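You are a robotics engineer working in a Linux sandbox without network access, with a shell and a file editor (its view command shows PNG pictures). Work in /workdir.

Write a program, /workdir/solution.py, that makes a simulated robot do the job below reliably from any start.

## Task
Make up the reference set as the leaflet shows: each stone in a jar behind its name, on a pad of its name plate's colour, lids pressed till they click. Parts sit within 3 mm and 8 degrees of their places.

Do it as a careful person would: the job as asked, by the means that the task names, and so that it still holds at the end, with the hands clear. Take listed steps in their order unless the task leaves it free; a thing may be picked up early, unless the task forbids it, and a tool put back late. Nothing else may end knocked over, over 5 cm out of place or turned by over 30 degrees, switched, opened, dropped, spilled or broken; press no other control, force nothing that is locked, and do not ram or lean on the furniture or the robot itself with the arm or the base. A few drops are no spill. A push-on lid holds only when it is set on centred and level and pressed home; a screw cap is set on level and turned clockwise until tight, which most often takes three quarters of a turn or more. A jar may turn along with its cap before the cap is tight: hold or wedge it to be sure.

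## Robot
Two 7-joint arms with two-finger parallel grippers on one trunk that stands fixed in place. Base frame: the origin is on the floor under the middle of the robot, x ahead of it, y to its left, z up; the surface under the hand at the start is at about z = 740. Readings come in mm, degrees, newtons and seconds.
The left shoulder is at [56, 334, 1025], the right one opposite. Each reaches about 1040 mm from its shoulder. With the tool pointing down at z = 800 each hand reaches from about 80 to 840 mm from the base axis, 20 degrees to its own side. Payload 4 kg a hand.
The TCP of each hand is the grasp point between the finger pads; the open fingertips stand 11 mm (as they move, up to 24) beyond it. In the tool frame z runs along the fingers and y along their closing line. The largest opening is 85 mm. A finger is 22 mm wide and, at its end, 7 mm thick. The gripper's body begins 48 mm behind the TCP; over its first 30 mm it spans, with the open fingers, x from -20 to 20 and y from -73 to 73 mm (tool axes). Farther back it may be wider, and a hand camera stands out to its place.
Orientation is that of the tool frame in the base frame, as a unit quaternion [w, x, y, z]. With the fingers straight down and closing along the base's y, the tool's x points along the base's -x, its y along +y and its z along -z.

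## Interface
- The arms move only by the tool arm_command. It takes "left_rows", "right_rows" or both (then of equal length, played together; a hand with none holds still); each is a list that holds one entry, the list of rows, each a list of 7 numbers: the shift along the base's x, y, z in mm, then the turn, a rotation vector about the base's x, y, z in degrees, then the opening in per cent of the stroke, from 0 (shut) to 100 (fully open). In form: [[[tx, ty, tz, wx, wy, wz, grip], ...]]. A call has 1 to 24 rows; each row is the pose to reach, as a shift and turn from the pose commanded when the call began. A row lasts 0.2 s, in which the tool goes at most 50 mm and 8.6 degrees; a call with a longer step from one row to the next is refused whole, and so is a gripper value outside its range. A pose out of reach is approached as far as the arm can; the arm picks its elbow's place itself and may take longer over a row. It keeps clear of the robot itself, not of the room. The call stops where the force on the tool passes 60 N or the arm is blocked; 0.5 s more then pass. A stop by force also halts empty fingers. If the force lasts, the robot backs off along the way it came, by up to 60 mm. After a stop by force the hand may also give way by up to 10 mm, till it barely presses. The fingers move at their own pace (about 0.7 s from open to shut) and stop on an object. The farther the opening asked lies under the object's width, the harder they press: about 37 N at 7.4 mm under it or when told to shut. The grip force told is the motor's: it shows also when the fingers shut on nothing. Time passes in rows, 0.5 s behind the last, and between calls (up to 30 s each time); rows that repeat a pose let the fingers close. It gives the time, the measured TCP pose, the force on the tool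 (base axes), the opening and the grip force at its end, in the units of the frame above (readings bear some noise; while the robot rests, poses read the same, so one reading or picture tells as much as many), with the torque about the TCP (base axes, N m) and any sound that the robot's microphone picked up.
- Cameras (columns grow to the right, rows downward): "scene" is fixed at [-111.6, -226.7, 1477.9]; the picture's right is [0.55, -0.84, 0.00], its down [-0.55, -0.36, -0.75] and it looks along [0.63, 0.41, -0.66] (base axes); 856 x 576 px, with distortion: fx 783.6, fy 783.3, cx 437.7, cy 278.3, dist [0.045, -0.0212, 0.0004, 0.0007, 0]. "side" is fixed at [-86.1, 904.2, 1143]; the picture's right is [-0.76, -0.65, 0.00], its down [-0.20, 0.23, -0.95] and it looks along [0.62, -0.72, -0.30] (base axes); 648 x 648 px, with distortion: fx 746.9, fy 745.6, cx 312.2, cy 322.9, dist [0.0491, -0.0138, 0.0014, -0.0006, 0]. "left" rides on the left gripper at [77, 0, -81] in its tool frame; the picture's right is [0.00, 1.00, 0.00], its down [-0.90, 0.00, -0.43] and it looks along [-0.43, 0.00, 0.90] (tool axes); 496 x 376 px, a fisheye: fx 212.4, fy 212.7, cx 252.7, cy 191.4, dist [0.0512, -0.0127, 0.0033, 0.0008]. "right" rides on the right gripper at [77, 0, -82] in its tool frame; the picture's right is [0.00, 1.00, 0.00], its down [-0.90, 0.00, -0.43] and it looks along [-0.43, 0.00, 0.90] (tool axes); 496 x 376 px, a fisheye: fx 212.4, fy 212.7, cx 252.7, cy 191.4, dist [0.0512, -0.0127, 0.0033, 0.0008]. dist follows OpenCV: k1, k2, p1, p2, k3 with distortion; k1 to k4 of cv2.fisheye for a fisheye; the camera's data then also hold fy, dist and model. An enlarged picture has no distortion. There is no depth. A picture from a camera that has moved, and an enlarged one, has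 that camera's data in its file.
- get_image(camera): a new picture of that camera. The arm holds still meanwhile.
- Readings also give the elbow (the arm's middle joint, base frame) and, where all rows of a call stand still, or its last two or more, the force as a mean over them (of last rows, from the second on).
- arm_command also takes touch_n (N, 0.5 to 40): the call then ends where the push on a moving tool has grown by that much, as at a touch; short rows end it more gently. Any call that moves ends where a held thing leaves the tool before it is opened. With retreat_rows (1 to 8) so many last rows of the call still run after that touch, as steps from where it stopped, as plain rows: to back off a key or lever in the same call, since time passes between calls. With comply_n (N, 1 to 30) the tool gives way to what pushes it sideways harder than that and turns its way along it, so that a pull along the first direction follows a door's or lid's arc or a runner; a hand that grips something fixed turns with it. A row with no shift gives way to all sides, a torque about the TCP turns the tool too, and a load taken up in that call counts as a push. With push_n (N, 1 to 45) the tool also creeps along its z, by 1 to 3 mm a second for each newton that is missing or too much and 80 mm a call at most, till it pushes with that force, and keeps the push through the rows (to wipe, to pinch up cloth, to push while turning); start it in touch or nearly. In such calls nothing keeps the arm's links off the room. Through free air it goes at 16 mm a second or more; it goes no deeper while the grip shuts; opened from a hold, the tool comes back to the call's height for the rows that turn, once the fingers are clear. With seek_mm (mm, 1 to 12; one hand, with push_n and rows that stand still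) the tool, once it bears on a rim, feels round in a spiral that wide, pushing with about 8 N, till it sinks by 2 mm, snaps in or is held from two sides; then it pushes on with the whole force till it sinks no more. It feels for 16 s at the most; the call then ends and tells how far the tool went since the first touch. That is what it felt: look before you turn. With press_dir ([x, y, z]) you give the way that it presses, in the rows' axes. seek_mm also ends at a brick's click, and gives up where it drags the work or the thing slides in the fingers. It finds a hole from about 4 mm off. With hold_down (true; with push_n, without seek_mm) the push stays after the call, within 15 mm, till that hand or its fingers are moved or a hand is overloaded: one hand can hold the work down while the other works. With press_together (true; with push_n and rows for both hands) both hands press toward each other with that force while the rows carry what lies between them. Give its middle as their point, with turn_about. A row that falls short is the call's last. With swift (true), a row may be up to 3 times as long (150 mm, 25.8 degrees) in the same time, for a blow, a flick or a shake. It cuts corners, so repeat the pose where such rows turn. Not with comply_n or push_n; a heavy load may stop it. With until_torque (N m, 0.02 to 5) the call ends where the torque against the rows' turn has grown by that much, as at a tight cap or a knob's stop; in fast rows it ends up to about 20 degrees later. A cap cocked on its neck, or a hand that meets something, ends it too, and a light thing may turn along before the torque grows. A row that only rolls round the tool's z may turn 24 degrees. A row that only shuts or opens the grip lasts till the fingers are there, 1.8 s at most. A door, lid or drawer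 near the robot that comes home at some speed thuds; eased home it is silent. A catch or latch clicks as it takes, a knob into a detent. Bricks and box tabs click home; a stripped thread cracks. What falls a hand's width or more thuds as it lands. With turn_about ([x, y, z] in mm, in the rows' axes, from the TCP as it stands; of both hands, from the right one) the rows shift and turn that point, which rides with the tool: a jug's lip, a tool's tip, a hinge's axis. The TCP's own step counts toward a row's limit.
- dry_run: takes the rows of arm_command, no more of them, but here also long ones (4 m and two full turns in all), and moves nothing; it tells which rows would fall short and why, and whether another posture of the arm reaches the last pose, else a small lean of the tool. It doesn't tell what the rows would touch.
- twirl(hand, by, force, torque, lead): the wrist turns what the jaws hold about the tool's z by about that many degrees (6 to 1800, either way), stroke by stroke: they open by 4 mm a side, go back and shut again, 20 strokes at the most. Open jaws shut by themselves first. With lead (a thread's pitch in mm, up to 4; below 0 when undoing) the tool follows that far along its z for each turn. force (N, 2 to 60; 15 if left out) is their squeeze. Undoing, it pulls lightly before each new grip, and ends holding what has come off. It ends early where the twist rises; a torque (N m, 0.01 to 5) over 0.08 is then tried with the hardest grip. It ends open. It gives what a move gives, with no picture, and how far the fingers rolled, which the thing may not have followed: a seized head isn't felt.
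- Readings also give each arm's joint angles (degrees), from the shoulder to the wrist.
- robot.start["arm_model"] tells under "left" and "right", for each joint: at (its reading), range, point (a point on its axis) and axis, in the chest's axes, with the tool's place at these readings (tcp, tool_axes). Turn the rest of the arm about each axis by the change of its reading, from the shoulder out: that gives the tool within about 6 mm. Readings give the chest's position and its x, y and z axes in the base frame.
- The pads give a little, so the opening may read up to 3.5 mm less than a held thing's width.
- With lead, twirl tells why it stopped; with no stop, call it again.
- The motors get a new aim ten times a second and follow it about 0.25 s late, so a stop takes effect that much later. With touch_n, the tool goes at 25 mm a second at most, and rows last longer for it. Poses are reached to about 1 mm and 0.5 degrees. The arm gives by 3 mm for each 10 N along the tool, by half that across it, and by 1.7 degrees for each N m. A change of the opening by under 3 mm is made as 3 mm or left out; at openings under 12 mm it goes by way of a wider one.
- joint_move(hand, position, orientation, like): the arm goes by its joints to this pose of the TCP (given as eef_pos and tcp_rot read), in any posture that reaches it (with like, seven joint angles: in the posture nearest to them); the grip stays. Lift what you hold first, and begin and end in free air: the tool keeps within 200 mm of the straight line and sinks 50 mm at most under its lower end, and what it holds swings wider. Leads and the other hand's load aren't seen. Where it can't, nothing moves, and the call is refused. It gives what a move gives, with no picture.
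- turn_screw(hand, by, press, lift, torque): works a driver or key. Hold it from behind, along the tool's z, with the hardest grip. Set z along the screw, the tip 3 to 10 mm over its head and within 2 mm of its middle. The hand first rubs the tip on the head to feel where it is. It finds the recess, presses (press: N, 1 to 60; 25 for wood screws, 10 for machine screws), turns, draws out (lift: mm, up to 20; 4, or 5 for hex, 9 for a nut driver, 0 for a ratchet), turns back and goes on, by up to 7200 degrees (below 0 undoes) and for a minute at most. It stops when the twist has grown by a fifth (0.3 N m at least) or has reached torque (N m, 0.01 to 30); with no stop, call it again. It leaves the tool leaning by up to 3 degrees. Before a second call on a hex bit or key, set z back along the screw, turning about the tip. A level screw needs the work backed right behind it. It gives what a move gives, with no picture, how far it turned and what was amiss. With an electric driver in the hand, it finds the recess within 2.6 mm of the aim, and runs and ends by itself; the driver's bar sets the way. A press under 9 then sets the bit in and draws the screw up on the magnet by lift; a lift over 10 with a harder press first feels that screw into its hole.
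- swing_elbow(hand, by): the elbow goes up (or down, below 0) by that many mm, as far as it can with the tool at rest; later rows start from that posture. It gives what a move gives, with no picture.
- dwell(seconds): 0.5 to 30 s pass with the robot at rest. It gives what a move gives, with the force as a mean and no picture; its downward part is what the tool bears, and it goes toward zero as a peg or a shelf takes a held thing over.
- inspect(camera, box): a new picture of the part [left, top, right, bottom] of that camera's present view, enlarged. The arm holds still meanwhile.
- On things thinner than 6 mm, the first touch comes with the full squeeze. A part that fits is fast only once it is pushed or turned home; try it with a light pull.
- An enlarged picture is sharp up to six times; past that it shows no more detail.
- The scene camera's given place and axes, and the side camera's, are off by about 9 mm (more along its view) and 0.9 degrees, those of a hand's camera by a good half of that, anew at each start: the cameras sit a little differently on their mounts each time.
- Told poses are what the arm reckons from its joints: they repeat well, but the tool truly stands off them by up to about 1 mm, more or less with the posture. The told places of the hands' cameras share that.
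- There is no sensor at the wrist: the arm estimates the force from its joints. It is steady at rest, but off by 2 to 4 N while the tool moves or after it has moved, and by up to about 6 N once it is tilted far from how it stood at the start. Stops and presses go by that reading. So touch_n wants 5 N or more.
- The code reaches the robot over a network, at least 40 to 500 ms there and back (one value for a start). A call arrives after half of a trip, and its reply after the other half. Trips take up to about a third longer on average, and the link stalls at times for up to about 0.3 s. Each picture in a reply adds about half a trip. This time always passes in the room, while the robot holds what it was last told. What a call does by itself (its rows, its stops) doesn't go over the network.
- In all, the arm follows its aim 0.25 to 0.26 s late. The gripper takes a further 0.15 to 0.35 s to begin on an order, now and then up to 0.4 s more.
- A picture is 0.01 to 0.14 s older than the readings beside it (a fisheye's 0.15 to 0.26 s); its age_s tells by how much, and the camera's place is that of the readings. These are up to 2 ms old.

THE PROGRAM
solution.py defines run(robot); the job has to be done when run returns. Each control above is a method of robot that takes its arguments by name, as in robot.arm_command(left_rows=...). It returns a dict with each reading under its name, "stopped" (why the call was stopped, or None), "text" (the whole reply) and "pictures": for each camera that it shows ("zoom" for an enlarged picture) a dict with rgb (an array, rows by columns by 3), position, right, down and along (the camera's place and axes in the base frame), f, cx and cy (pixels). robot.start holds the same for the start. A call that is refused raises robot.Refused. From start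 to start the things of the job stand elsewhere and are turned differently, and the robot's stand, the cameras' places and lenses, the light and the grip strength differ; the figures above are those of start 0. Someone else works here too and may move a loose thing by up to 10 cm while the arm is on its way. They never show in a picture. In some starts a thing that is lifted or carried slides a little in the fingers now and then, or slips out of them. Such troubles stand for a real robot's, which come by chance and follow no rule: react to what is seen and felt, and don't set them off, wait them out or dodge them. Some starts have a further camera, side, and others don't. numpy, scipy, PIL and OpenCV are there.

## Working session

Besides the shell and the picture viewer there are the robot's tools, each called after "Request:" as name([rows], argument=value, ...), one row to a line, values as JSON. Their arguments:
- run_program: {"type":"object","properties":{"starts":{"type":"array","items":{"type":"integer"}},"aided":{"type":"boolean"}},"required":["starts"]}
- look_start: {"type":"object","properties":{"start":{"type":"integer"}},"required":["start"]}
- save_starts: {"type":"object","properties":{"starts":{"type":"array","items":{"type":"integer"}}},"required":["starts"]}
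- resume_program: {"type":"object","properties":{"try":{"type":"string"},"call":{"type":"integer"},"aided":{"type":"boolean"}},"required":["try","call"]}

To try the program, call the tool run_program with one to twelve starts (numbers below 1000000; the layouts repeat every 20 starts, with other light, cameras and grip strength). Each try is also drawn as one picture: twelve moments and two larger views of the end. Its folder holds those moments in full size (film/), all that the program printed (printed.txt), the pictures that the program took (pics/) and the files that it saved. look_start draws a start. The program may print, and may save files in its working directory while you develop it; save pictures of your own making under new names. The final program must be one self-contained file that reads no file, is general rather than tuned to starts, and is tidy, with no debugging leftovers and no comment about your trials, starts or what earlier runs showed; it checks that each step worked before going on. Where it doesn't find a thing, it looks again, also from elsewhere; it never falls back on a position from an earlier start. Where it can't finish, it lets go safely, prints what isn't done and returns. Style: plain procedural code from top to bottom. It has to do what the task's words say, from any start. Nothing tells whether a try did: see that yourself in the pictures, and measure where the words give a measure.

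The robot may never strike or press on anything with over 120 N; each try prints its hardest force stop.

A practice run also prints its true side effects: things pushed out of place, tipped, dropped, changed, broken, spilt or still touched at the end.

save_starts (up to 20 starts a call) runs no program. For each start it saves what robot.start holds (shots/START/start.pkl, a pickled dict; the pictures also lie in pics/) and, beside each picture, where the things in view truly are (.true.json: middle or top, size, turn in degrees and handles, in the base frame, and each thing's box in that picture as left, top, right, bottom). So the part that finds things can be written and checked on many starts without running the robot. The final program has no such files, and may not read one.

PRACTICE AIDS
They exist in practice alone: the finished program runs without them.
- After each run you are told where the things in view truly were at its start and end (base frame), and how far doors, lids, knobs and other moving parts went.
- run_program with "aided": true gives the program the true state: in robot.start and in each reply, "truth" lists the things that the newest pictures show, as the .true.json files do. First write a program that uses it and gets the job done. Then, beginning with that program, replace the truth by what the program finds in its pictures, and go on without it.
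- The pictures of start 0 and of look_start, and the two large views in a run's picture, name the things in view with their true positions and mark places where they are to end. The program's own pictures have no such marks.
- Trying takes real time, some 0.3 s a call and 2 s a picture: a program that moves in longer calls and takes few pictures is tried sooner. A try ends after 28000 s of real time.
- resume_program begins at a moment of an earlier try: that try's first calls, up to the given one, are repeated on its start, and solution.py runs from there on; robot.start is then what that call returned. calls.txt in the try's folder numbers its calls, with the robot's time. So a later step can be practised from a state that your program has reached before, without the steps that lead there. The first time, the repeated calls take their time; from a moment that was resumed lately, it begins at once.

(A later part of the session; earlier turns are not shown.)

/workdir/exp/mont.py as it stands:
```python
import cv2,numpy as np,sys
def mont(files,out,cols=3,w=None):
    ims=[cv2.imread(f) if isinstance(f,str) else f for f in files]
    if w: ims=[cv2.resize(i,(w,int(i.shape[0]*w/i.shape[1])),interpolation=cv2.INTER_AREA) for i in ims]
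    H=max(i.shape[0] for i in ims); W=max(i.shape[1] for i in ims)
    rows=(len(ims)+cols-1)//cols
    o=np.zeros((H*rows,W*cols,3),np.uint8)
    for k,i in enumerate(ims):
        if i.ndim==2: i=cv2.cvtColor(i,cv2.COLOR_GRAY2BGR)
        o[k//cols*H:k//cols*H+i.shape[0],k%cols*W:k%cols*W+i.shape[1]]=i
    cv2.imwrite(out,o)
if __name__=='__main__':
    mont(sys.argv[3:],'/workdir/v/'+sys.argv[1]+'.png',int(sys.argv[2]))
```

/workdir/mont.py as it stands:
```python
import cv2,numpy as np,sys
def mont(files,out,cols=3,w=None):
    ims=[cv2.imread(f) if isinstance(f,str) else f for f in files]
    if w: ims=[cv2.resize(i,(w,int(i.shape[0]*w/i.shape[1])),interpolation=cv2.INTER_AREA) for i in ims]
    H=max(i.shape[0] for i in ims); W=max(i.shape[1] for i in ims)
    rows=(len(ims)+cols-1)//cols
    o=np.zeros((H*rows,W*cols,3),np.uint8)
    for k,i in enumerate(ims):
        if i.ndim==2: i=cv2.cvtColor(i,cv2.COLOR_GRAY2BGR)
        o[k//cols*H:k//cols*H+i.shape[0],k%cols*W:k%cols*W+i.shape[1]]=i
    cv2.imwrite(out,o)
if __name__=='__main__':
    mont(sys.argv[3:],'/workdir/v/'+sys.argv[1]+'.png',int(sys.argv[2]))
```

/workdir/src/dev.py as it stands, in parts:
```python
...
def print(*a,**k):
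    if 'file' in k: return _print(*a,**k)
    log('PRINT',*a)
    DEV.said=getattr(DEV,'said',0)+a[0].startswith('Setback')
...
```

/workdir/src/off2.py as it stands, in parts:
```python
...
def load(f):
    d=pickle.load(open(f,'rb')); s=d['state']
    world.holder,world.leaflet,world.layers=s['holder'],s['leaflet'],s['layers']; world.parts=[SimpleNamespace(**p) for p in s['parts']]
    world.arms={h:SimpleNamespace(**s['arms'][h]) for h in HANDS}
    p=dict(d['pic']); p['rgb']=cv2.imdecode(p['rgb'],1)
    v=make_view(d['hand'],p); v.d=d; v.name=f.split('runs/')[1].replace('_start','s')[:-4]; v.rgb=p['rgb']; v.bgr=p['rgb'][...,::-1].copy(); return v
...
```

```bash
cd /workdir/src; cat p3_camera.py p4_parts.py
```

```text
# ---------------------------------------------------------------- the hand cameras

def axes_of(picture):
    u, _, vt = np.linalg.svd([picture['right'], picture['down'], picture['along']])
    return u @ vt


def make_view(hand, picture):
    """Splits a picture into log brightness and two log colour ratios: red and blue against green."""
    arm, axes = world.arms[hand], axes_of(picture)
    tones = np.log(picture['rgb'].astype(np.float32) + 8)
    return SimpleNamespace(hand=hand, pose=arm.pose.copy(), axes=axes, place=arm.pose[:3] + arm.eye @ axes,
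                           focal=picture['f'], middle=np.array([picture['cx'], picture['cy']]),
                           size=np.array(tones.shape[1::-1]), light=blurred(tones.mean(2), 0.8),
                           colour=blurred(tones[..., ::2] - tones[..., 1:2], 1))


def look(hand, centre, radius):
    """An enlarged picture of the space round a point."""
    arm = world.arms[hand]
    lens = arm.lens
    rim = np.array([[*(centre[:2] + radius * heading(a)), arm.table + centre[2] + up]
                    for a in range(0, 360, 20) for up in (-13, 13)])
    rays = attitude(arm.pose).inv().apply(rim - arm.pose[:3]) @ arm.eye_axes.T - arm.eye - arm.mount[:3]
    across = np.hypot(rays[:, 0], rays[:, 1])[:, None] + 1e-9
    angle = np.minimum(np.arctan2(across, rays[:, 2:]), 0.95)
    bent = angle * np.polyval([*lens['dist'][3::-1], 1], angle ** 2)
    pixels = [lens['cx'], lens['cy']] + lens['f'] * bent * rays[:, :2] / across
    size = np.array(lens['rgb'].shape[1::-1])
    low = np.clip(pixels.min(0), 0, size - 40)
    high = np.clip(pixels.max(0), low + 40, size)
    reply = world.robot.inspect(camera=hand, box=[int(edge) for edge in (*low, *high)])
    return make_view(hand, reply['pictures']['zoom'])


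def camera_of(view, mount=None):
    """The camera's true axes and place, with z counted from the table."""
    arm = world.arms[view.hand]
    mount = arm.mount if mount is None else mount
    return (cv2.Rodrigues(np.radians(mount[3:]))[0] @ view.axes,
            view.place + mount[:3] @ view.axes - [0, 0, arm.table])


def project(view, points, mount=None):
    axes, place = camera_of(view, mount)
    rays = (points - place) @ axes.T
    return view.middle + view.focal * rays[..., :2] / np.maximum(rays[..., 2:], 1)


def in_picture(view, pixels):
    return ((pixels > 2) & (pixels < view.size - 3)).all(-1)


def sample(image, pixels):
    """The image's values at an array of pixels with two leading axes."""
    return cv2.remap(image, pixels.astype(np.float32), None, cv2.INTER_LINEAR, borderMode=cv2.BORDER_REPLICATE)


def blurred(image, sigma):
    return cv2.GaussianBlur(image, (0, 0), sigma)


def level_grid(centre, half, step, height):
    """Points of a level square; the first axis runs along x and the second along y."""
    steps = np.arange(-half, half + step / 2, step)
    x, y = np.meshgrid(centre[0] + steps, centre[1] + steps, indexing='ij')
    return np.dstack([x, y, np.full_like(x, height)])


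def clear_of_hand(view, points):
    """Which points are in the picture and short of the direction in which the fingers begin."""
    rays = attitude(view.pose).inv().apply((points - camera_of(view)[1]).reshape(-1, 3)).reshape(points.shape)
    return in_picture(view, project(view, points)) & (-rays[..., 0] < 0.64 * rays[..., 2])


def behind_leaflet(points):
    if world.leaflet is None:
        return np.zeros(points.shape[:-1], bool)
    local = into_frame(points, world.leaflet)
    return (local[..., 0] > 0) & (np.abs(local[..., 1]) < LEAFLET_WIDTH / 2 + local[..., 0])


def greenness(view):
    return -view.colour.mean(2)


def normals_in(view, points, normals, mount=None):
    """Where level edges show, which way they face in the picture, and the pixels per mm across them."""
    pixels = project(view, points, mount)
    along = project(view, points + 0.1 * np.cross([0, 0, 1], normals), mount) - pixels
    across = along[:, ::-1] * [1, -1] / (np.linalg.norm(along, axis=1)[:, None] + 1e-9)
    scale = 10 * ((project(view, points + 0.1 * normals, mount) - pixels) * across).sum(1)
    return pixels, across * np.sign(scale)[:, None], np.abs(scale)


def steepest_steps(image, pixels, across, window, signs=1):
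    """Searches across each edge for the steepest step of its sign; gives its place and its size."""
    offsets = np.outer(window, np.linspace(-1, 1, 41)) * np.ones((len(pixels), 1))
    probes = pixels[:, None] + offsets[..., None] * across[:, None]
    nudge = 0.7 * across[:, None]
    slope = (sample(image, probes + nudge) - sample(image, probes - nudge)) * np.reshape(signs, (-1, 1))
    best = slope.argmax(1)[:, None]
    size = np.take_along_axis(slope, best, 1)
    weight = np.clip(slope - size / 2, 0, None) * (np.abs(offsets - np.take_along_axis(offsets, best, 1)) < 2)
    offset = (weight * offsets).sum(1) / (weight.sum(1) + 1e-9)
    return pixels + offset[:, None] * across, (size * (best > 0) * (best < 40))[:, 0]


# ---------------------------------------------------------------- finding the holder

def rectangle(centre, size, height):
    """Points along a level rectangle's sides, and their outward normals."""
    points, normals = [], []
    for axis in (0, 1):
        for side in (-1, 1):
            for along in np.arange(2 - size[1 - axis] / 2, size[1 - axis] / 2 - 1.9, (1., 2.)[axis]):
                offset, normal = np.zeros(3), np.zeros(3)
                offset[axis], offset[1 - axis], normal[axis] = side * size[axis] / 2, along, side
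                points.append(offset + [*centre, height])
                normals.append(normal)
    return np.array(points), np.array(normals)


@lru_cache(None)
def holder_edges():
    """The edges of the four plates (groups 0 to 3) and of the top face (group 4), in the holder's frame."""
    shapes = [rectangle((x, PLATE_Y), PLATE_SIZE, PLATE_TOP) for x in SLOT_X]
    shapes.append(rectangle((0, 0), HOLDER_SIZE[:2], HOLDER_SIZE[2]))
    groups = np.concatenate([np.full(len(points), k) for k, (points, _) in enumerate(shapes)])
    return np.vstack([s[0] for s in shapes]), np.vstack([s[1] for s in shapes]), groups


def match_holder(view, holder, mount, window):
    """Pairs points on the holder's edges with steps in the picture, within the window in mm."""
    model, normals, groups = holder_edges()
    points, normals = from_frame(model, holder), from_frame(normals, [0, 0, holder[2]])
    pixels, across, scale = normals_in(view, points, normals, mount)
    window = np.clip(window * scale, 2.5, 40)
    signs = np.array([-shade for shade in PLATE_SHADE] + [1])[groups]
    on_plate, plate_step = steepest_steps(view.light, pixels, across, window, signs)
    on_rim, rim_step = steepest_steps(greenness(view), pixels, across, window, signs)
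    far_side = ((camera_of(view)[1] - points) * normals).sum(1) < 0
    good = np.where(groups < 4, plate_step > 0.07, (rim_step > 0.025) & far_side) & in_picture(view, pixels)
    return SimpleNamespace(view=view, model=model[good], groups=groups[good],
                           found=np.where((groups < 4)[:, None], on_plate, on_rim)[good],
                           across=(across / np.maximum(scale, 0.3)[:, None])[good])


def misfit(match, holder, mount):
    """How far the matched steps lie from the holder's edges, in mm."""
    return ((project(match.view, from_frame(match.model, holder), mount) - match.found) * match.across).sum(1)


def plates_matched(match, holder, mount, tolerance):
    close = np.abs(misfit(match, holder, mount)) < tolerance
    ends = np.abs(np.abs(match.model[:, 1] - PLATE_Y) - PLATE_SIZE[1] / 2) > 0.1
    return sum((close & (match.groups == k) & ends).sum() >= 8 and (close & (match.groups == k) & ~ends).sum() >= 20
               for k in range(4))


def solve_holder(matches, holder, mount, spread):
    """The holder's frame that suits the matches best; an uncalibrated camera may shift on its mount too."""
    def errors(holder, mount):
        return np.concatenate([np.where(m.groups < 4, 1., 0.5) * misfit(m, holder, mount) for m in matches])

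    if world.arms[matches[0].view.hand].calibrated:
        return least_squares(errors, holder, args=(mount,), loss='cauchy', f_scale=spread).x, mount
    best = least_squares(lambda x: np.r_[errors(x[:3], x[3:]), 0.3 * spread * x[3:] / MOUNT_PLAY],
                         np.r_[holder, mount], loss='cauchy', f_scale=spread).x
    return best[:3], best[3:]


def fit_holder(view, holder, mount, windows):
    """Refines the holder's frame in one picture, and counts the plates that bear it out."""
    for window in windows:
        match = match_holder(view, holder, mount, window)
        if len(match.model) < 40:
            return SimpleNamespace(holder=holder, match=match, plates=0)
        holder, mount = solve_holder([match], holder, mount, window / 4)
    return SimpleNamespace(holder=holder, match=match, plates=plates_matched(match, holder, mount, 0.6))


@lru_cache(None)
def holder_stencil(yaw):
    """What plates and outline look like from above, at 2 mm a cell."""
    x, y, _ = into_frame(level_grid((0, 0), 150, 2, 0), [0, 0, yaw]).transpose(2, 0, 1)
    plates = np.zeros_like(x)
    for middle, shade in zip(SLOT_X, PLATE_SHADE):
        outside = np.maximum(np.abs(x - middle) - PLATE_SIZE[0] / 2, np.abs(y - PLATE_Y) - PLATE_SIZE[1] / 2)
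        plates += shade * (2. * (outside < 0) - (outside < 5))
    outside = np.maximum(np.abs(x) - HOLDER_SIZE[0] / 2, np.abs(y) - HOLDER_SIZE[1] / 2)
    return np.dstack([plates, 0.3 * np.sign(outside) * (np.abs(outside) < 7)]).astype(np.float32)


def search_holder(view, around, reach, yaws):
    """Looks for the holder within reach of a place and at these yaws; answers like fit_holder."""
    arm = world.arms[view.hand]
    grid = level_grid(around, 150 + reach, 2, HOLDER_SIZE[2])
    seen = (clear_of_hand(view, grid) & ~behind_leaflet(grid)).astype(np.float32)
    images = view.light, 4 * greenness(view)
    fits = []
    for rise in (0,) if arm.calibrated else (0, -11, 11, -22, 22):
        mount = arm.mount + [0, 0, rise, 0, 0, 0]
        layers = [sample(image, project(view, grid, mount)) for image in images]
        features = np.dstack([seen * np.clip(layer - blurred(seen * layer, 6) / (blurred(seen, 6) + 1e-6), -0.3, 0.3)
                              for layer in layers])
        guesses = []
        for yaw in yaws:
            scores = cv2.matchTemplate(features, holder_stencil(round(yaw)), cv2.TM_CCORR)
            i, j = np.unravel_index(scores.argmax(), scores.shape)
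            guesses.append((scores[i, j], *grid[i + 75, j + 75, :2], yaw))
        fits.append(fit_holder(view, np.array(max(guesses)[1:]), mount, (5, 4, 2.5, 1.5, 1)))
        if fits[-1].plates == 4:
            break
    return max(fits, key=lambda fit: fit.plates)


def fit_mount(hand, views):
    """Finds how the camera really sits on the hand from pictures of the holder; tells if they all agree."""
    arm = world.arms[hand]
    fits = [search_holder(view, world.holder, 30, world.holder[2:]) for view in views]
    fits = [fit for fit in fits if fit.plates >= 3]
    if len(fits) < 3:
        return False
    holder, mount, matches = fits[0].holder, arm.mount, [fit.match for fit in fits]
    for spread in (5, 1, 0.3):
        holder, mount = solve_holder(matches, holder, mount, spread)
    for window in (3, 1.5, 1.2):
        matches = [match_holder(view, holder, mount, window) for view in views]
        holder, mount = solve_holder(matches, holder, mount, window / 3)
    if sum(plates_matched(match, holder, mount, 1.) >= 2 for match in matches) < len(views) - 1:
        return False
    world.holder, arm.mount, arm.calibrated = holder, mount, True
    return True


# ---------------------------------------------------------------- measuring round parts

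@lru_cache(None)
def ring_stencil(radius, step):
    """The doubled angle of the outward direction, on a thin ring."""
    x, y, _ = level_grid((0, 0), 27, step, 0).transpose(2, 0, 1)
    thin, wide = (np.exp(-((np.hypot(x, y) - radius) / width) ** 2) for width in (step, 5 * step))
    turn = (thin / thin.sum() - 0.6 * wide / wide.sum()) * np.exp(2j * np.arctan2(y, x))
    return np.dstack([turn.real, turn.imag]).astype(np.float32)


def edge_turns(view, grid):
    """The doubled angle of the brightness slope over a level grid; faint and strong edges count alike."""
    pixels = project(view, grid)
    along_x, along_y = np.gradient(blurred(sample(view.light, pixels), 0.8))
    slope = along_x + 1j * along_y
    power = np.abs(slope) ** 2
    turn = in_picture(view, pixels) * 2 * slope ** 2 / (power + 2 * blurred(power, 3) + 2 * np.median(power) + 1e-9)
    return np.dstack([turn.real, turn.imag]).astype(np.float32)


def fit_rings(view, rings, centre, base, reach, step):
    """The place within reach where the picture's edges follow the rings best, and how well, from 0 to 1."""
    votes = sum(cv2.matchTemplate(edge_turns(view, level_grid(centre, 27 + reach, step, base + height)),
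                                  ring_stencil(radius, step), cv2.TM_CCORR) for radius, height in rings) / len(rings)
    peak = np.array(np.unravel_index(votes.argmax(), votes.shape))
    cells = np.indices(votes.shape).transpose(1, 2, 0)
    weight = np.clip(votes - votes.max() + 0.05, 0, None) * (np.abs(cells - peak).max(2) < 3)
    return centre[:2] - reach + step * np.tensordot(weight, cells, 2) / weight.sum(), votes.max()


# ---------------------------------------------------------------- measuring stones

def tint_of(view):
    return view.colour - world.arms[view.hand].table_colour


def likeness(tint, kind):
    """One where the tint is the stone's own, and zero or less where it is the table's or another stone's."""
    along = tint @ kind.tint / (kind.tint @ kind.tint)
    return along - np.abs(tint @ (kind.tint[::-1] * [1, -1])) / (kind.tint @ kind.tint)


def stone_surface(kind):
    """Points on a cabochon: an oval wall with a rounded foot, and a dome above it."""
    rises = np.radians(np.arange(0, 71, 10))
    levels = [(0.87, 0), (1, 0.17), *zip(np.cos(rises) ** 0.8, 0.45 + 0.55 * np.sin(rises) ** 0.8)]
    oval = heading(np.arange(0, 360, 3)).T * [kind.length / 2, kind.width / 2]
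    return np.vstack([np.c_[scale * oval, np.full(len(oval), level * kind.height)] for scale, level in levels])


def fit_stone(view, kind, centre, base):
    """A stone's level frame [x, y, yaw] and the misfit of its outline in mm; None if it isn't there."""
    like = likeness(tint_of(view), kind).astype(np.float32)
    middle = project(view, np.r_[centre[:2], base + kind.height / 2])
    scale = view.focal / ((np.r_[centre[:2], base] - camera_of(view)[1]) @ view.axes[2])
    patches, _ = cv2.findContours((like > 0.35).astype(np.uint8), cv2.RETR_EXTERNAL, cv2.CHAIN_APPROX_NONE)
    patches = [patch[:, 0] for patch in patches if cv2.contourArea(patch) > 100 * scale ** 2]
    if not patches:
        return None, np.inf
    ways, surface = heading(np.arange(0, 360, 4)), stone_surface(kind) + [0, 0, base]
    extent = (min(patches, key=lambda patch: distance(patch.mean(0), middle)) @ ways).max(0)

    def errors(x):
        return ((project(view, from_frame(surface, x[:3])) @ ways).max(0) - extent) / scale + x[3]

    fit = min((least_squares(errors, [*centre[:2], yaw, 0], x_scale=[1, 1, 20, 1]) for yaw in (0, 60, 120)),
              key=lambda fit: fit.cost)
    for window in (1., 0.6):
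        pixels = project(view, from_frame(surface, fit.x[:3]))
        edge, _ = steepest_steps(-like * np.exp(view.light), pixels[(pixels @ ways).argmax(0)], ways.T, window * scale)
        extent = (edge * ways.T).sum(1)
        fit = least_squares(errors, fit.x, x_scale=[1, 1, 20, 1], loss='cauchy', f_scale=0.06)
    return fit.x[:3], np.abs(fit.fun).mean() + abs(fit.x[3]) / 3


# ---------------------------------------------------------------- finding the loose parts and the leaflet

@lru_cache(None)
def sector_stencils(radius):
    """For each of eight sectors: the mean just inside a circle less the mean just outside, at 2 mm a cell."""
    x, y, _ = level_grid((0, 0), 34, 2, 0).transpose(2, 0, 1)
    out, sector = np.hypot(x, y) - radius, np.floor(np.arctan2(y, x) / (np.pi / 4) + 0.5) % 8
    inside, outside = (out > -12) & (out < -1), (out > 3) & (out < 10)
    return [((inside & (sector == k)) / (inside & (sector == k)).sum()
             - (outside & (sector == k)) / (outside & (sector == k)).sum()).astype(np.float32) for k in range(8)]


def disc_scores(image, radius):
    """How much higher the image is inside a circle than round it, nearly all the way round."""
    return np.sort([cv2.filter2D(image.astype(np.float32), -1, stencil) for stencil in sector_stencils(radius)], 0)[1:4].mean(0)


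def peaks(scores, least):
    return np.argwhere((scores >= cv2.dilate(scores, np.ones((15, 15)))) & (scores > least))


def plain_view(view, points):
    """Which places on the table this picture shows well: steeply from above, and not behind something big."""
    eye = camera_of(view)[1]
    x, y, _ = np.moveaxis(into_frame(points, world.holder), -1, 0)
    plain = (np.abs(x) > HOLDER_SIZE[0] / 2 + 5) | (np.abs(y) > HOLDER_SIZE[1] / 2 + 5)
    plain &= np.linalg.norm(points[..., :2] - eye[:2], axis=-1) < 0.62 * eye[2]
    for way in range(0, 360, 90):
        plain &= clear_of_hand(view, points + [*(26 * heading(way)), 0])
    return plain & ~behind_leaflet(points)


def new_part(name, place):
    return SimpleNamespace(name=name, place=np.array(place[:2]), radius=KINDS[name].length / 2,
                           top=KINDS[name].height, checked=False, doubts=0)


def find_parts(view):
    """The loose parts that a picture of a stretch of table shows well."""
    grid = level_grid(camera_of(view)[1], 270, 2, 10)
    pixels, plain = project(view, grid), plain_view(view, grid)
    tint, light = sample(blurred(tint_of(view), 1), pixels), sample(blurred(view.light, 1), pixels)
    found = []
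    for stone in STEPS[2]:
        scores = disc_scores(np.clip(likeness(tint, KINDS[stone]), 0, 1), 9)
        found += [new_part(stone, grid[i, j]) for i, j in peaks(scores, 0.5)]
    grey = np.clip(tint.min(2) + tint.mean(2), -0.04, 0.07) / 2
    for i, j in peaks(disc_scores(grey, 22.5), 0.004):
        if not plain[i, j] or any(distance(part.place, grid[i, j]) < 22 for part in found):
            continue
        away = np.linalg.norm(grid - grid[i, j], axis=2)
        around = (away > 27) & (away < 35)
        if np.median(np.abs(tint[around]).max(1)) > 0.06:
            continue
        shade = np.median(light[away < 10]) - np.median(light[around])
        red, blue = np.median(tint[away < 10], 0)
        if shade < -0.55 or red - blue > 0.04:
            scores = disc_scores(-light if shade < -0.55 else tint[..., 0], 16) * (away < 14)
            found.append(new_part('black pad' if shade < -0.55 else 'white pad', grid[scores == scores.max()][0]))
            continue
        (jar, as_jar), (lid, as_lid) = (fit_rings(view, RINGS[name], grid[i, j], 0, 8, 0.8) for name in ('jar', 'lid'))
        haze = min(np.percentile(tint[away < 17].mean(1), 25), 0.045)
        if max(as_jar, as_lid) > 0.15:
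            found.append(new_part('lid', lid) if as_lid - as_jar + 3 * haze > 0.135 else new_part('jar', jar))
    return [part for part in found if plain_view(view, np.r_[part.place, 10])]


def map_table(views):
    """A grid on the table's plane, and where on it the pictures show bare table, paper and the holder's tint."""
    grid = level_grid((600, 100), 700, 4, 0)
    table, paper, holder = np.zeros((3, *grid.shape[:2]), bool)
    for view in views:
        pixels, seen = project(view, grid), clear_of_hand(view, grid)
        tint, light = sample(blurred(tint_of(view), 1.5), pixels), sample(view.light, pixels)
        red, blue = tint.transpose(2, 0, 1)
        table |= seen & (np.abs(tint).max(2) < 0.04)
        paper |= seen & (red > 0.07) & (red - blue > 0.03) & (light > np.median(light[seen]) - 0.5)
        holder |= seen & (np.abs(tint - HOLDER_TINT).max(2) < 0.05) & (blue - red > 0.07)
    return SimpleNamespace(grid=grid, table=table, paper=paper & ~table, holder=holder & ~table)


def find_leaflet(chart):
    """The leaflet's frame: the middle of its foot, and the way it leans back. None if it isn't seen whole."""
    _, labels, stats, _ = cv2.connectedComponentsWithStats(chart.paper.astype(np.uint8))
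    for label in 1 + np.flatnonzero(stats[1:, cv2.CC_STAT_AREA] > 300):
        feet = []
        for yaw in np.arange(-60, 60, 0.5):
            back, along, _ = into_frame(chart.grid[labels == label], [0, 0, yaw]).T
            front = np.percentile(back, 0.3)
            foot = along[back < front + 12]
            feet.append((len(foot), np.ptp(foot), *from_frame([front, foot.min() + np.ptp(foot) / 2], [0, 0, yaw]), yaw))
        _, width, *frame = max(feet)
        back, along, _ = into_frame(chart.grid, frame).transpose(2, 0, 1)
        before = (np.abs(back + 20) < 10) & (np.abs(along) < width / 2)
        if abs(width - LEAFLET_WIDTH) < 45 and chart.table[before].mean() > 0.5:
            return np.array(frame)
    return None
```

```bash
cd /workdir/src; cat dev.py off2.py ../ev.sh build.sh; ls ../runs | tail -15; ls ../shots
```

```text
# ================= dev wrapper
import pickle, time, sys, traceback
np.set_printoptions(suppress=True,linewidth=300,precision=2)
LOG=open('log.txt','w')
def log(*a): print(round(world.readings['time'],1),f'#{DEV.calls}',*a,file=LOG,flush=True)
DEV=SimpleNamespace(n=0,truth=[],J={h:[] for h in HANDS},calls=0,t0=time.process_time())
NAMES={'jar':'gem jar','white pad':'jar pad','black pad':'jar pad','lid':'jar lid'}
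def tr(name,c,r=60):
    L=[t for t in DEV.truth if NAMES.get(name,name) in t['name'] and distance(t['centre'],c)<r]
    if not L: return None
    t=min(L,key=lambda t:distance(t['centre'],c)); return t['centre'],t['yaw'],t['tilt']
class Proxy:
    def __init__(s,r): s.r=r; s.start=r.start; s.Refused=r.Refused
    def __getattr__(s,n):
        def f(**k):
            DEV.calls+=1
            rep=getattr(s.r,n)(**k)
            if n=='inspect': DEV.truth=rep.get('truth') or []; DEV.pic=rep['pictures']['zoom']
            for a in HANDS:
                if a+'_joint angles' in rep: DEV.J[a].append(rep[a+'_joint angles'])
            if n=='joint_move': log('JOINT MOVE',k,rep['text'][-200:])
            if 'seek_mm' in k: log('   SEEK',[l[:90] for l in rep['text'].split('\n') if 'first touch' in l])
            h=[l for l in rep['text'].split('\n') if l.startswith('heard')]
            if h: log('  ',h)
            if rep.get('stopped') and 'touch_n' not in k: log('   stopped',rep['stopped'][:110])
            return rep
        return f
def state(): return dict(missing=set(world.missing),chart=world.chart and np.packbits(world.chart.table),holder=world.holder,leaflet=world.leaflet,layers=list(world.layers),parts=[dict(vars(p)) for p in world.parts],arms={h:{k:v for k,v in vars(a).items() if k!='lens'} for h,a in world.arms.items()})
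_look=look
def look(hand,centre,radius):
    v=_look(hand,centre,radius); DEV.n+=1
    f=sys._getframe(1); tag=f.f_code.co_name
    if tag in('look_at','scan'): tag=f.f_back.f_code.co_name
    p=dict(DEV.pic); p['rgb']=cv2.imencode('.png',p['rgb'])[1]
    pickle.dump(dict(pic=p,hand=hand,truth=DEV.truth,centre=centre,radius=radius,state=state(),call=DEV.calls),open(f'v{DEV.n:03d}_{tag}.pkl','wb'))
    if tag in('look_round','see_seated') and world.missing: log('    truth',[(t['name'][:9],t['centre'],t['tilt']) for t in DEV.truth if any(NAMES.get(m,m) in t['name'] for m in world.missing) and distance(t['centre'],centre)<150])
    odd=[(t['name'],t['centre'],t['tilt']) for t in DEV.truth if t['tilt']>3]
    if odd and odd!=getattr(DEV,'odd',None): log('   TILTED',odd); DEV.odd=odd
    return v
def wrapf(name,before=None,after=None):
    f=globals()[name]
    def g(*a,**k):
        if before: before(*a,**k)
        r=f(*a,**k)
        if after: after(r,*a,**k)
        return r
    globals()[name]=g
def st(h): return f"h{height_of(h):.1f} gap {reading(h,'finger_gap')}/{reading(h,'finger_force')} F{reading(h,'ft_force')}"
def plist(): return ' '.join(f"{p.name[:3]}{p.place.round().astype(int).tolist()}{'?'*p.doubts}".replace(' ','') for p in sorted(world.parts,key=lambda p:p.name))
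wrapf('put_in',lambda n,s:log('==',n,s))
wrapf('pick_up',lambda h,p,n:log(' pick',h,p.name,p.place))
wrapf('put_down',lambda h,p:log(' put_down',h,p))
wrapf('take_out',lambda h,n,f,s:log(' TAKE OUT',f))
wrapf('survey',lambda:log('survey',world.surveys))
wrapf('find_holder',None,lambda r,h,a:log('find_holder',h,a,r,world.holder,tr('holder',a,500)))
wrapf('calibrate',None,lambda r,h:log('calibrate',h,r,world.arms[h].mount,world.holder))
wrapf('feel_height',None,lambda r,h:log('table',h,round(world.arms[h].table,2)))
wrapf('get_ready',None,lambda r:log('ready',world.leaflet,len(world.parts),plist()))
wrapf('grip',None,lambda r,h,n,f,b:log(' grip',st(h),world.arms[h].held.offset))
wrapf('lower',None,lambda r,h,g:log(f'   lower short {r:.1f}',st(h)))
wrapf('check_hold',None,lambda r,h:log(' hold',world.arms[h].held.offset,st(h)))
wrapf('measure',None,lambda r,v,k,p,b,l=0:log(f'   measure v{DEV.n}',r if r is None else (r-[*p[:2],0]),f'score {DEV.score:.2f}',(lambda t:t and (np.array(t[0])-[*p[:2],740+b+k.height/2],t[1],t[2]))(tr([n for n in KINDS if KINDS[n] is k][0],p))))
wrapf('fit_rings',None,lambda r,*a:setattr(DEV,'score',r[1]))
wrapf('fit_stone',None,lambda r,*a:setattr(DEV,'score',r[1]))
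wrapf('fit_holder',None,lambda r,v,h,*a:setattr(DEV,'hf',(r.plates,r.holder-h)))
wrapf('holder_in_place',None,lambda r,h,s:log(f'   holder v{DEV.n}',r,*DEV.hf))
wrapf('recover',lambda:log(' recover',*[(h,a.pose,a.held and a.held.name) for h,a in world.arms.items() if not parked(h)]))
wrapf('press_lid',None,lambda r,h,s:log(' pressed',r))
wrapf('look_round',None,lambda r,h,p:log(f' look_round v{DEV.n}',p,plist()))
_print=print
def print(*a,**k):
    if 'file' in k: return _print(*a,**k)
    log('PRINT',*a)
    DEV.said=getattr(DEV,'said',0)+a[0].startswith('Setback')
_run=run
def run(robot):
    try: _run(Proxy(robot))
    except Exception:
        log('CRASH',traceback.format_exc()); raise
    _print(world.layers,'setbacks',DEV.said)
    log('joints',*[(np.min(DEV.J[h],0),np.max(DEV.J[h],0)) for h in HANDS])
    log('end cpu',round(time.process_time()-DEV.t0))
_go=go
def go(hand,goal):
    try: _go(hand,goal)
    except Setback:
        log('   GO FAILED',hand,goal,world.arms[hand].pose,reading(hand,'joint angles'),[l[:200] for l in world.readings['text'].split('\n') if not l.startswith(('left_','right_','chest','time'))]); raise
def restore(robot,f):
    begin(Proxy(robot) if 'left' in robot.start.get('pictures',{}) and 'right' in robot.start['pictures'] else Lensed(robot))
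    s=pickle.load(open(f,'rb'))['state']
    world.holder,world.leaflet,world.layers=s['holder'],s['leaflet'],s['layers']; world.parts=[SimpleNamespace(**p) for p in s['parts']]
    for h in HANDS: vars(world.arms[h]).update(s['arms'][h])
    if s.get('chart') is not None: world.chart=SimpleNamespace(grid=level_grid((600,100),700,4,0),table=np.unpackbits(s['chart'])[:351*351].reshape(351,351)>0)
def Lensed(robot):
    p=Proxy(robot); r=robot.dwell(seconds=.5); p.start=dict(r); p.start['pictures']={h:robot.get_image(camera=h)['pictures'][h] for h in HANDS}; return p
import glob,pickle,time,sys,os
for f in sorted(glob.glob('/workdir/src/p[1-9]_*.py')): exec(compile(open(f).read(),f,'exec'))
sys.path.insert(0,'/workdir')
from mont import mont
np.set_printoptions(suppress=True,linewidth=250,precision=2)
def load(f):
    d=pickle.load(open(f,'rb')); s=d['state']
    world.holder,world.leaflet,world.layers=s['holder'],s['leaflet'],s['layers']; world.parts=[SimpleNamespace(**p) for p in s['parts']]
    world.arms={h:SimpleNamespace(**s['arms'][h]) for h in HANDS}
    p=dict(d['pic']); p['rgb']=cv2.imdecode(p['rgb'],1)
    v=make_view(d['hand'],p); v.d=d; v.name=f.split('runs/')[1].replace('_start','s')[:-4]; v.rgb=p['rgb']; v.bgr=p['rgb'][...,::-1].copy(); return v
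def V(run,start,n): return load(glob.glob(f'/workdir/runs/{run:03d}_start{start}/v{n:03d}_*.pkl')[0])
def files(runs,tag): return sorted(f for r in runs for f in glob.glob(f'/workdir/runs/{r:03d}_*/v*_{tag}.pkl'))
NAMES={'jar':'gem jar','white pad':'jar pad','black pad':'jar pad','lid':'jar lid'}
def tr(v,kind,c=None):
    L=[t for t in v.d['truth'] if NAMES.get(kind,kind) in t['name']]
    if not L: return None
    if c is None: return L[0]
    return min(L,key=lambda t:np.linalg.norm((np.array(t['centre'])-[0,0,740])[:len(c)]-c))
def th(v):
    t=tr(v,'holder'); return None if t is None else np.r_[t['centre'][:2],t['yaw']]
def show(L,cols=4,w=400,out='a'):
    ims=[]
    for v in L:
        if isinstance(v,tuple): v=V(*v)
        im=v.bgr.copy(); cv2.putText(im,v.name,(4,18),0,.55,(0,255,255),1); ims.append(im)
    mont(ims,f'/workdir/v/{out}.png',cols,w)
#!/bin/bash
for d in /workdir/runs/$1_start*; do echo "#### ${d##*/} $(grep -h 'end cpu' $d/log.txt)"; grep -E "CRASH|Error|calibrate.*False|Setback|TILTED|JOINT|SEEK|thud|TAKE|survey [1-9]|not done|holder v.*False|pressed False|passed its" $d/log.txt | cut -c1-${2:-150} | sed 's/PRINT Setback//' | awk '{k=$0; sub(/^[^ ]* [^ ]* /,"",k); if(k==p){n++}else{print}; p=k}' | head -${3:-14}; done
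#!/bin/bash
cd /workdir/src
if [ "$1" = final ]; then cat p[1-9]_*.py > ../solution.py; else cat p[1-9]_*.py dev.py > ../solution.py; fi
python3 -m py_compile ../solution.py && wc -l ../solution.py
python3 -m pyflakes ../solution.py 2>/dev/null | head
018_start3
018_start9
019_start17
019_start3
019_start9
020_start20
020_start22
020_start23
020_start24
020_start25
020_start26
020_start27
020_start28
020_start29
020_start37
0
1
10
11
12
13
14
15
16
17
18
19
2
3
4
5
6
7
8
9
```

```bash
cd /workdir; grep -h "GO FAILED" runs/020_start24/log.txt | head -4 | cut -c1-500; grep -h "GO FAILED" runs/020_start27/log.txt | head -4 | cut -c1-500; grep -h "JOINT" runs/020_start2[47]/log.txt | head -4 | cut -c1-400; python3 - <<'E'
import pickle
for s in range(20):
    d=pickle.load(open(f'shots/{s}/start.pkl','rb'))
    print(s,d['left_joint angles'],d['right_joint angles'],d['chest position'],d['left_eef_pos'])
print(d['arm_model']['left'])
E
grep -h "ready\|look_round\|survey\|Setback" runs/020_start23/log.txt | cut -c1-400 | head -20
```

```text
360.6 #241    GO FAILED left [ 659.89  101.91 1029.8    85.      0.      0.  ] [ 641.6   142.7  1030.3    81.56   -0.1    -0.24] [175.7, -61.9, 90.4, 44.0, 69.6, 109.5, 55.2] ['left hand out of reach, approached as far as the arm can: row 1 (row 1: joint 1 at its end (1 is at the shoulder); short by 22.0 mm and 1.0 degrees)', "left joints allow a turn about the tool's z of: [120.0, -230.0]"]
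370.6 #245    GO FAILED left [ 660.25  103.38 1030.2    80.      0.      0.  ] [ 641.7   146.   1030.2    76.76   -0.09   -0.07] [175.4, -61.8, 90.6, 44.0, 69.3, 109.5, 60.4] ['left hand out of reach, approached as far as the arm can: row 1 (row 1: joint 1 at its end (1 is at the shoulder); short by 22.0 mm and 1.0 degrees)', "left joints allow a turn about the tool's z of: [110.0, -230.0]"]
380.6 #249    GO FAILED left [ 659.85  101.92 1029.9    85.      0.      0.  ] [ 640.5   144.5  1030.1    81.81    0.01    0.16] [175.6, -61.9, 90.5, 43.8, 69.3, 109.7, 55.3] ['left hand out of reach, approached as far as the arm can: row 1 (row 1: joint 1 at its end (1 is at the shoulder); short by 23.0 mm and 2.0 degrees)', "left joints allow a turn about the tool's z of: [120.0, -230.0]"]
390.6 #253    GO FAILED left [ 659.94  101.89 1029.7    85.      0.      0.  ] [ 641.7   142.9  1029.7    81.97    0.24   -0.1 ] [175.5, -61.7, 91.0, 44.1, 68.7, 109.0, 55.0] ['left hand out of reach, approached as far as the arm can: row 1 (row 1: joint 1 at its end (1 is at the shoulder); short by 22.0 mm and 2.0 degrees)', "left joints allow a turn about the tool's z of: [120.0, -230.0]"]
384.0 #246    GO FAILED left [ 671.14  133.91 1030.     40.      0.      0.  ] [ 656.5   162.4  1030.2    40.6    -0.25    0.03] [175.3, -62.3, 91.1, 40.4, 70.6, 110.0, 100.5] ['left hand out of reach, approached as far as the arm can: row 1 (row 1: joint 1 at its end (1 is at the shoulder); short by 32.0 mm and 0.0 degrees)', "left joints allow a turn about the tool's z of: [70.0, -270.0]"]
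394.5 #250    GO FAILED left [ 671.14  133.91 1030.     40.      0.      0.  ] [ 657.1   161.2  1030.2    40.24   -0.14   -0.29] [175.3, -62.4, 90.7, 40.5, 70.9, 109.9, 100.6] ['left hand out of reach, approached as far as the arm can: row 1 (row 1: joint 1 at its end (1 is at the shoulder); short by 31.0 mm and 0.0 degrees)', "left joints allow a turn about the tool's z of: [70.0, -270.0]"]
405.3 #254    GO FAILED left [ 672.92  139.63 1030.1    50.      0.      0.  ] [ 659.8   164.8  1029.5    49.54    0.05   -0.1 ] [175.4, -61.7, 93.8, 39.4, 68.4, 109.1, 92.9] ['left hand out of reach, approached as far as the arm can: row 1 (row 1: joint 1 at its end (1 is at the shoulder); short by 29.0 mm and 0.0 degrees)', "left joints allow a turn about the tool's z of: [80.0, -260.0]"]
415.9 #258    GO FAILED left [ 671.32  133.85 1029.6    40.      0.      0.  ] [ 657.2   162.4  1030.     40.6    -0.04    0.11] [175.6, -61.0, 95.9, 39.9, 66.6, 108.5, 101.7] ['left hand out of reach, approached as far as the arm can: row 1 (row 1: joint 1 at its end (1 is at the shoulder); short by 32.0 mm and 0.0 degrees)', "left joints allow a turn about the tool's z of: [70.0, -270.0]"]
3.8 #3 JOINT MOVE {'hand': 'left', 'position': [450.0, 560.0, 1030.0], 'orientation': [5.660422177630505e-17, -0.38138305664385436, 0.9244170942301914, 2.3352976978396498e-17], 'like': [138.8, -47.2, 82.1, 90.2, 46.9, 95.6, 125.6]} ght_joint angles: [-14.3, 31.9, -49.8, 85.1, 24.8, 74.5, 142.1]
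18.2 #14 JOINT MOVE {'hand': 'left', 'position': [450.0, 560.0, 1030.0], 'orientation': [5.660422177630505e-17, -0.38138305664385436, 0.9244170942301914, 2.3352976978396498e-17], 'like': [138.8, -47.2, 82.1, 90.2, 46.9, 95.6, 125.6]} ght_joint angles: [-45.2, 24.2, -38.0, 84.2, 14.9, 76.8, 152.3]
30.8 #24 JOINT MOVE {'hand': 'left', 'position': [450.0, 560.0, 1030.0], 'orientation': [5.660422177630505e-17, -0.38138305664385436, 0.9244170942301914, 2.3352976978396498e-17], 'like': [138.8, -47.2, 82.1, 90.2, 46.9, 95.6, 125.6]} ght_joint angles: [-45.2, 24.2, -38.0, 84.2, 14.9, 76.8, 152.3]
40.4 #30 JOINT MOVE {'hand': 'left', 'position': [450.0, 560.0, 1030.0], 'orientation': [5.660422177630505e-17, -0.38138305664385436, 0.9244170942301914, 2.3352976978396498e-17], 'like': [138.8, -47.2, 82.1, 90.2, 46.9, 95.6, 125.6]} ght_joint angles: [-45.2, 24.2, -38.0, 84.2, 14.9, 76.8, 152.3]
0 [-42.5, 25.8, -71.6, 86.6, 24.5, 85.1, 150.5] [3.8, 33.7, -34.9, 74.2, 19.0, 77.8, 141.9] [0.1, 0.3, 1024.7] [454.7, 297.8, 1073.5]
1 [-21.8, 22.9, -47.2, 84.6, 16.8, 79.9, 153.9] [-14.9, 18.6, -52.2, 86.6, 14.8, 82.0, 142.3] [-0.1, -0.1, 1024.6] [480.4, 254.2, 1051.7]
2 [5.0, 17.5, -29.6, 81.9, 8.6, 82.8, 145.4] [-30.7, 33.1, -69.0, 86.9, 31.0, 81.3, 140.1] [0.1, 0.0, 1024.9] [436.9, 142.9, 1078.8]
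3 [-13.9, 24.4, -39.6, 86.7, 16.0, 74.5, 152.6] [19.6, 22.6, -19.5, 75.1, 7.4, 83.5, 141.4] [-0.1, 0.1, 1024.9] [490.7, 232.6, 1018.2]
4 [-24.1, 23.8, -49.7, 87.3, 18.4, 77.4, 152.7] [-20.5, 31.1, -55.2, 86.7, 26.0, 75.8, 142.7] [0.1, -0.0, 1024.7] [478.3, 258.7, 1035.6]
5 [-1.0, 20.7, -21.5, 80.0, 7.5, 80.7, 159.5] [-31.5, 33.8, -69.2, 89.3, 31.9, 79.1, 139.5] [0.0, -0.1, 1025.0] [495.3, 223.9, 1059.8]
6 [-1.1, 14.9, -32.1, 86.1, 7.9, 81.3, 148.6] [-8.2, 31.4, -44.8, 79.9, 22.1, 77.5, 142.9] [0.1, -0.1, 1024.8] [426.6, 171.3, 1075.7]
7 [-36.0, 25.1, -64.2, 86.8, 22.8, 82.2, 150.8] [-8.3, 17.9, -45.0, 83.4, 12.6, 83.9, 143.4] [-0.0, -0.0, 1024.9] [465.2, 282.2, 1059.0]
8 [-10.8, 20.1, -49.9, 86.1, 15.4, 81.0, 140.2] [-41.9, 38.6, -84.6, 91.7, 38.6, 85.3, 135.0] [0.0, -0.1, 1024.9] [430.6, 159.8, 1064.3]
9 [8.8, 16.6, -24.2, 80.3, 6.8, 84.5, 147.3] [-30.9, 21.6, -72.0, 88.6, 20.7, 84.7, 138.3] [0.0, -0.1, 1024.8] [437.1, 143.4, 1090.1]
10 [1.3, 10.1, -22.4, 88.6, 3.9, 82.1, 156.1] [4.2, 21.8, -34.9, 85.3, 12.6, 76.9, 139.9] [-0.0, 0.0, 1024.7] [413.6, 202.1, 1087.3]
11 [-0.1, 14.9, -31.7, 83.1, 7.8, 84.1, 148.5] [-20.4, 31.3, -55.7, 86.2, 26.2, 76.5, 142.4] [0.2, -0.1, 1024.8] [428.3, 167.7, 1091.6]
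12 [-24.6, 22.9, -50.3, 84.6, 17.6, 80.8, 153.7] [-18.5, 18.6, -56.8, 84.0, 15.5, 85.7, 142.0] [0.3, -0.1, 1024.7] [476.8, 260.5, 1056.2]
13 [-32.0, 27.0, -81.1, 86.6, 26.6, 89.0, 131.5] [-28.0, 41.4, -61.5, 79.1, 36.2, 80.3, 146.7] [0.1, -0.1, 1024.7] [415.0, 198.2, 1090.6]
14 [-7.2, 28.1, -40.3, 78.2, 18.0, 80.1, 147.2] [-15.2, 31.4, -52.8, 81.1, 24.9, 79.6, 142.1] [0.2, 0.2, 1024.9] [509.6, 188.4, 1036.5]
15 [-14.9, 23.5, -42.7, 78.8, 15.8, 83.7, 153.0] [-10.2, 31.5, -47.4, 79.8, 23.0, 78.7, 142.5] [0.1, 0.1, 1024.8] [491.6, 230.5, 1070.0]
16 [6.8, 20.1, -30.3, 84.0, 10.2, 78.6, 142.5] [-33.4, 39.4, -64.0, 81.0, 35.2, 81.1, 149.5] [-0.0, -0.0, 1024.7] [441.8, 125.9, 1050.9]
17 [-4.4, 16.9, -38.8, 84.9, 10.6, 81.9, 145.2] [-18.3, 27.8, -53.3, 78.2, 22.2, 84.7, 146.2] [-0.1, 0.0, 1024.7] [429.9, 163.2, 1076.1]
18 [4.3, 30.9, -28.7, 78.2, 14.8, 74.5, 146.5] [-33.9, 32.4, -60.2, 86.5, 28.5, 77.5, 151.4] [-0.2, 0.1, 1024.8] [523.0, 147.3, 995.5]
19 [8.3, 17.0, -23.8, 86.3, 7.0, 78.1, 147.3] [-32.6, 33.7, -74.3, 83.8, 32.5, 86.5, 139.1] [0.0, 0.1, 1024.9] [435.5, 146.8, 1054.2]
{'at': [8.35, 17.04, -23.83, 86.34, 6.96, 78.11, 147.28], 'range': [[-175.0, 175.0], [-126.0, 126.0], [-175.0, 175.0], [2.0, 145.0], [-175.0, 175.0], [-117.0, 117.0], [-175.0, 175.0]], 'point': [[60.0, 330.0, -128.4], [60.8, 335.3, 0.0], [122.7, 332.7, 201.1], [180.4, 318.3, 403.0], [348.8, 202.8, 360.8], [435.9, 146.7, 338.9], [435.8, 146.6, 171.5]], 'axis': [[0.0, 0.0, -1.0], [0.1451, 0.9894, 0.0], [0.2899, -0.0425, 0.9561], [0.515, 0.849, -0.1184], [0.8236, -0.5283, -0.2064], [0.54, 0.8417, 0.0002], [-0.0003, 0.0004, -1.0]], 'slides': [False, False, False, False, False, False, False], 'tcp': [435.7, 146.6, 29.4], 'tool_axes': [[-1.0, -0.0006, 0.0003], [-0.0006, 1.0, 0.0004], [-0.0003, 0.0004, -1.0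]]}
0.0 #0 survey 0
107.1 #72 ready [779.31 296.37  -2.  ] 15 aga[526,5] amb[523,181] bla[711,406] bla[719,215] jad[689,27] jar[497,328] jar[524,496] jar[642,433] jar[727,536] lap[646,-3] lid[606,-76] lid[471,9] lid[715,-58] whi[715,291] whi[729,147]
288.8 #199 PRINT Setback: the fingers did not get a steady hold of the black pad
294.2 #203  look_round v62 [721.  215.2] aga[526,5] amb[524,182] bla[710,404] bla[718,145] jad[692,24] lap[646,-3] lid[606,-76] lid[471,9] lid[715,-58] whi[712,291]
618.3 #442  look_round v125 [620. -56.] lid[715,-59] lid[762,17]
693.7 #490 PRINT Setback: no lid is in sight and in reach
693.7 #490 PRINT Setback: no lid is in sight and in reach
693.7 #490 PRINT Setback: no lid is in sight and in reach
693.7 #490 PRINT Setback: no lid is in sight and in reach
693.7 #490 PRINT Setback: no lid is in sight and in reach
693.7 #490 PRINT Setback: no lid is in sight and in reach
693.7 #490 PRINT Setback: no lid is in sight and in reach
693.7 #490 PRINT Setback: no lid is in sight and in reach
```

```bash
cd /workdir; awk '$1>590' runs/020_start23/log.txt | cut -c1-260 | head -70; cat runs/020_start23/printed.txt | head; ls runs/020_start23 | grep -v pkl
```

```text
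593.6 #427    holder v123 True 3 [-0.16 -0.17  0.01]
593.6 #428    measure v124 [1.07 0.04 0.  ] score 0.26 (array([-0.07,  0.61,  1.  ]), 76.0, 0)
602.3 #433    lower short 4.3 h81.0 gap 0.0/29.0 F[-1.1, -0.1, -0.8]
603.9 #435    ['heard: snap']
608.1 #437  pressed True
608.1 #437 == lid 2
618.3 #442  look_round v125 [620. -56.] lid[715,-59] lid[762,17]
618.3 #442  pick right lid [714.9  -58.54]
625.5 #447    measure v127 [ 0.3  -0.35  0.  ] score 0.46 (array([-0.03,  0.44,  0.  ]), -65.0, 0)
630.0 #449    lower short 0.1 h28.9 gap 60.5/0.2 F[0.4, 1.7, 2.3]
633.1 #451  grip h29.2 gap 45.8/34.3 F[0.4, 1.7, 2.6] [0.17 0.  ]
633.1 #451  put_down right [620. -56.]
640.9 #455    lower short 0.5 h29.2 gap 45.8/34.3 F[-0.4, 2.0, 3.8]
644.0 #457  pick left lid [620. -56.]
659.0 #465    measure v129 [-0.2  0.3  0. ] score 0.51 (array([-0.72, -0.08,  0.  ]), -65.0, 0)
663.5 #467    lower short -0.1 h28.7 gap 60.9/0.1 F[-0.4, 0.1, -1.4]
666.9 #469  grip h29.1 gap 45.8/33.9 F[-0.4, 0.0, -1.4] [-0.27  0.  ]
670.6 #472    holder v130 True 4 [-0.14  0.04 -0.01]
670.6 #473    measure v131 [-0.3  -0.36  0.  ] score 0.38 (array([-0.7, -0.7, -0.3]), -85.0, 0)
670.6 #473  hold [-0.47 -0.  ] h97.4 gap 45.8/34.1 F[-0.2, 0.0, -1.0]
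674.1 #475    lower short 2.1 h62.2 gap 45.8/34.3 F[-0.1, -0.5, -0.3]
674.1 #476    holder v132 True 3 [ 0.37  0.09 -0.03]
678.9 #480    holder v133 True 4 [-0.47  0.23  0.03]
678.9 #481    measure v134 [ 0.6  -0.16  0.  ] score 0.27 (array([ 0.16, -0.76,  1.  ]), -85.0, 0)
687.9 #486    lower short 4.3 h81.0 gap 0.0/28.6 F[-0.5, 0.0, -0.7]
689.5 #488    ['heard: snap']
693.7 #490  pressed True
693.7 #490 == lid 3
693.7 #490 PRINT Setback: no lid is in sight and in reach
693.7 #490  recover ('left', array([642.  , 174.8 , 844.9 ,  50.16,  -0.16,  -0.2 ]), None)
693.7 #490 == lid 3
693.7 #490 PRINT Setback: no lid is in sight and in reach
693.7 #490  recover ('left', array([642.  , 174.8 , 844.9 ,  50.16,  -0.16,  -0.2 ]), None)
693.7 #490 == lid 3
693.7 #490 PRINT Setback: no lid is in sight and in reach
693.7 #490  recover ('left', array([642.  , 174.8 , 844.9 ,  50.16,  -0.16,  -0.2 ]), None)
693.7 #490 == lid 3
693.7 #490 PRINT Setback: no lid is in sight and in reach
693.7 #490  recover ('left', array([642.  , 174.8 , 844.9 ,  50.16,  -0.16,  -0.2 ]), None)
693.7 #490 == lid 3
693.7 #490 PRINT Setback: no lid is in sight and in reach
693.7 #490  recover ('left', array([642.  , 174.8 , 844.9 ,  50.16,  -0.16,  -0.2 ]), None)
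693.7 #490 == lid 3
693.7 #490 PRINT Setback: no lid is in sight and in reach
693.7 #490  recover ('left', array([642.  , 174.8 , 844.9 ,  50.16,  -0.16,  -0.2 ]), None)
693.7 #490 == lid 3
693.7 #490 PRINT Setback: no lid is in sight and in reach
693.7 #490  recover ('left', array([642.  , 174.8 , 844.9 ,  50.16,  -0.16,  -0.2 ]), None)
693.7 #490 == lid 3
693.7 #490 PRINT Setback: no lid is in sight and in reach
693.7 #490  recover ('left', array([642.  , 174.8 , 844.9 ,  50.16,  -0.16,  -0.2 ]), None)
699.0 #492 PRINT JADE: done
699.0 #492 PRINT AMBER: done
699.0 #492 PRINT LAPIS: done
699.0 #492 PRINT AGATE: not done, lacks lid
699.0 #492 joints (array([-59.9,  24.2, -60.2,  24.8, -14.7,  36.5, -87.2]), array([ 35.2,  73. ,  17. , 106.9,  38.4, 103.6, 160.7])) (array([-45.7,  19.1, -43.7,  24.2,  -1.1,  59.2, -88.3]), array([ 52.1,  73.7,   1.2,  89.6,  30.8, 102.5, 157.3]))
699.0 #492 end cpu 23
[4, 4, 4, 3] setbacks 9
calls.txt
film
film.png
log.txt
pics
printed.txt
solution.py
```

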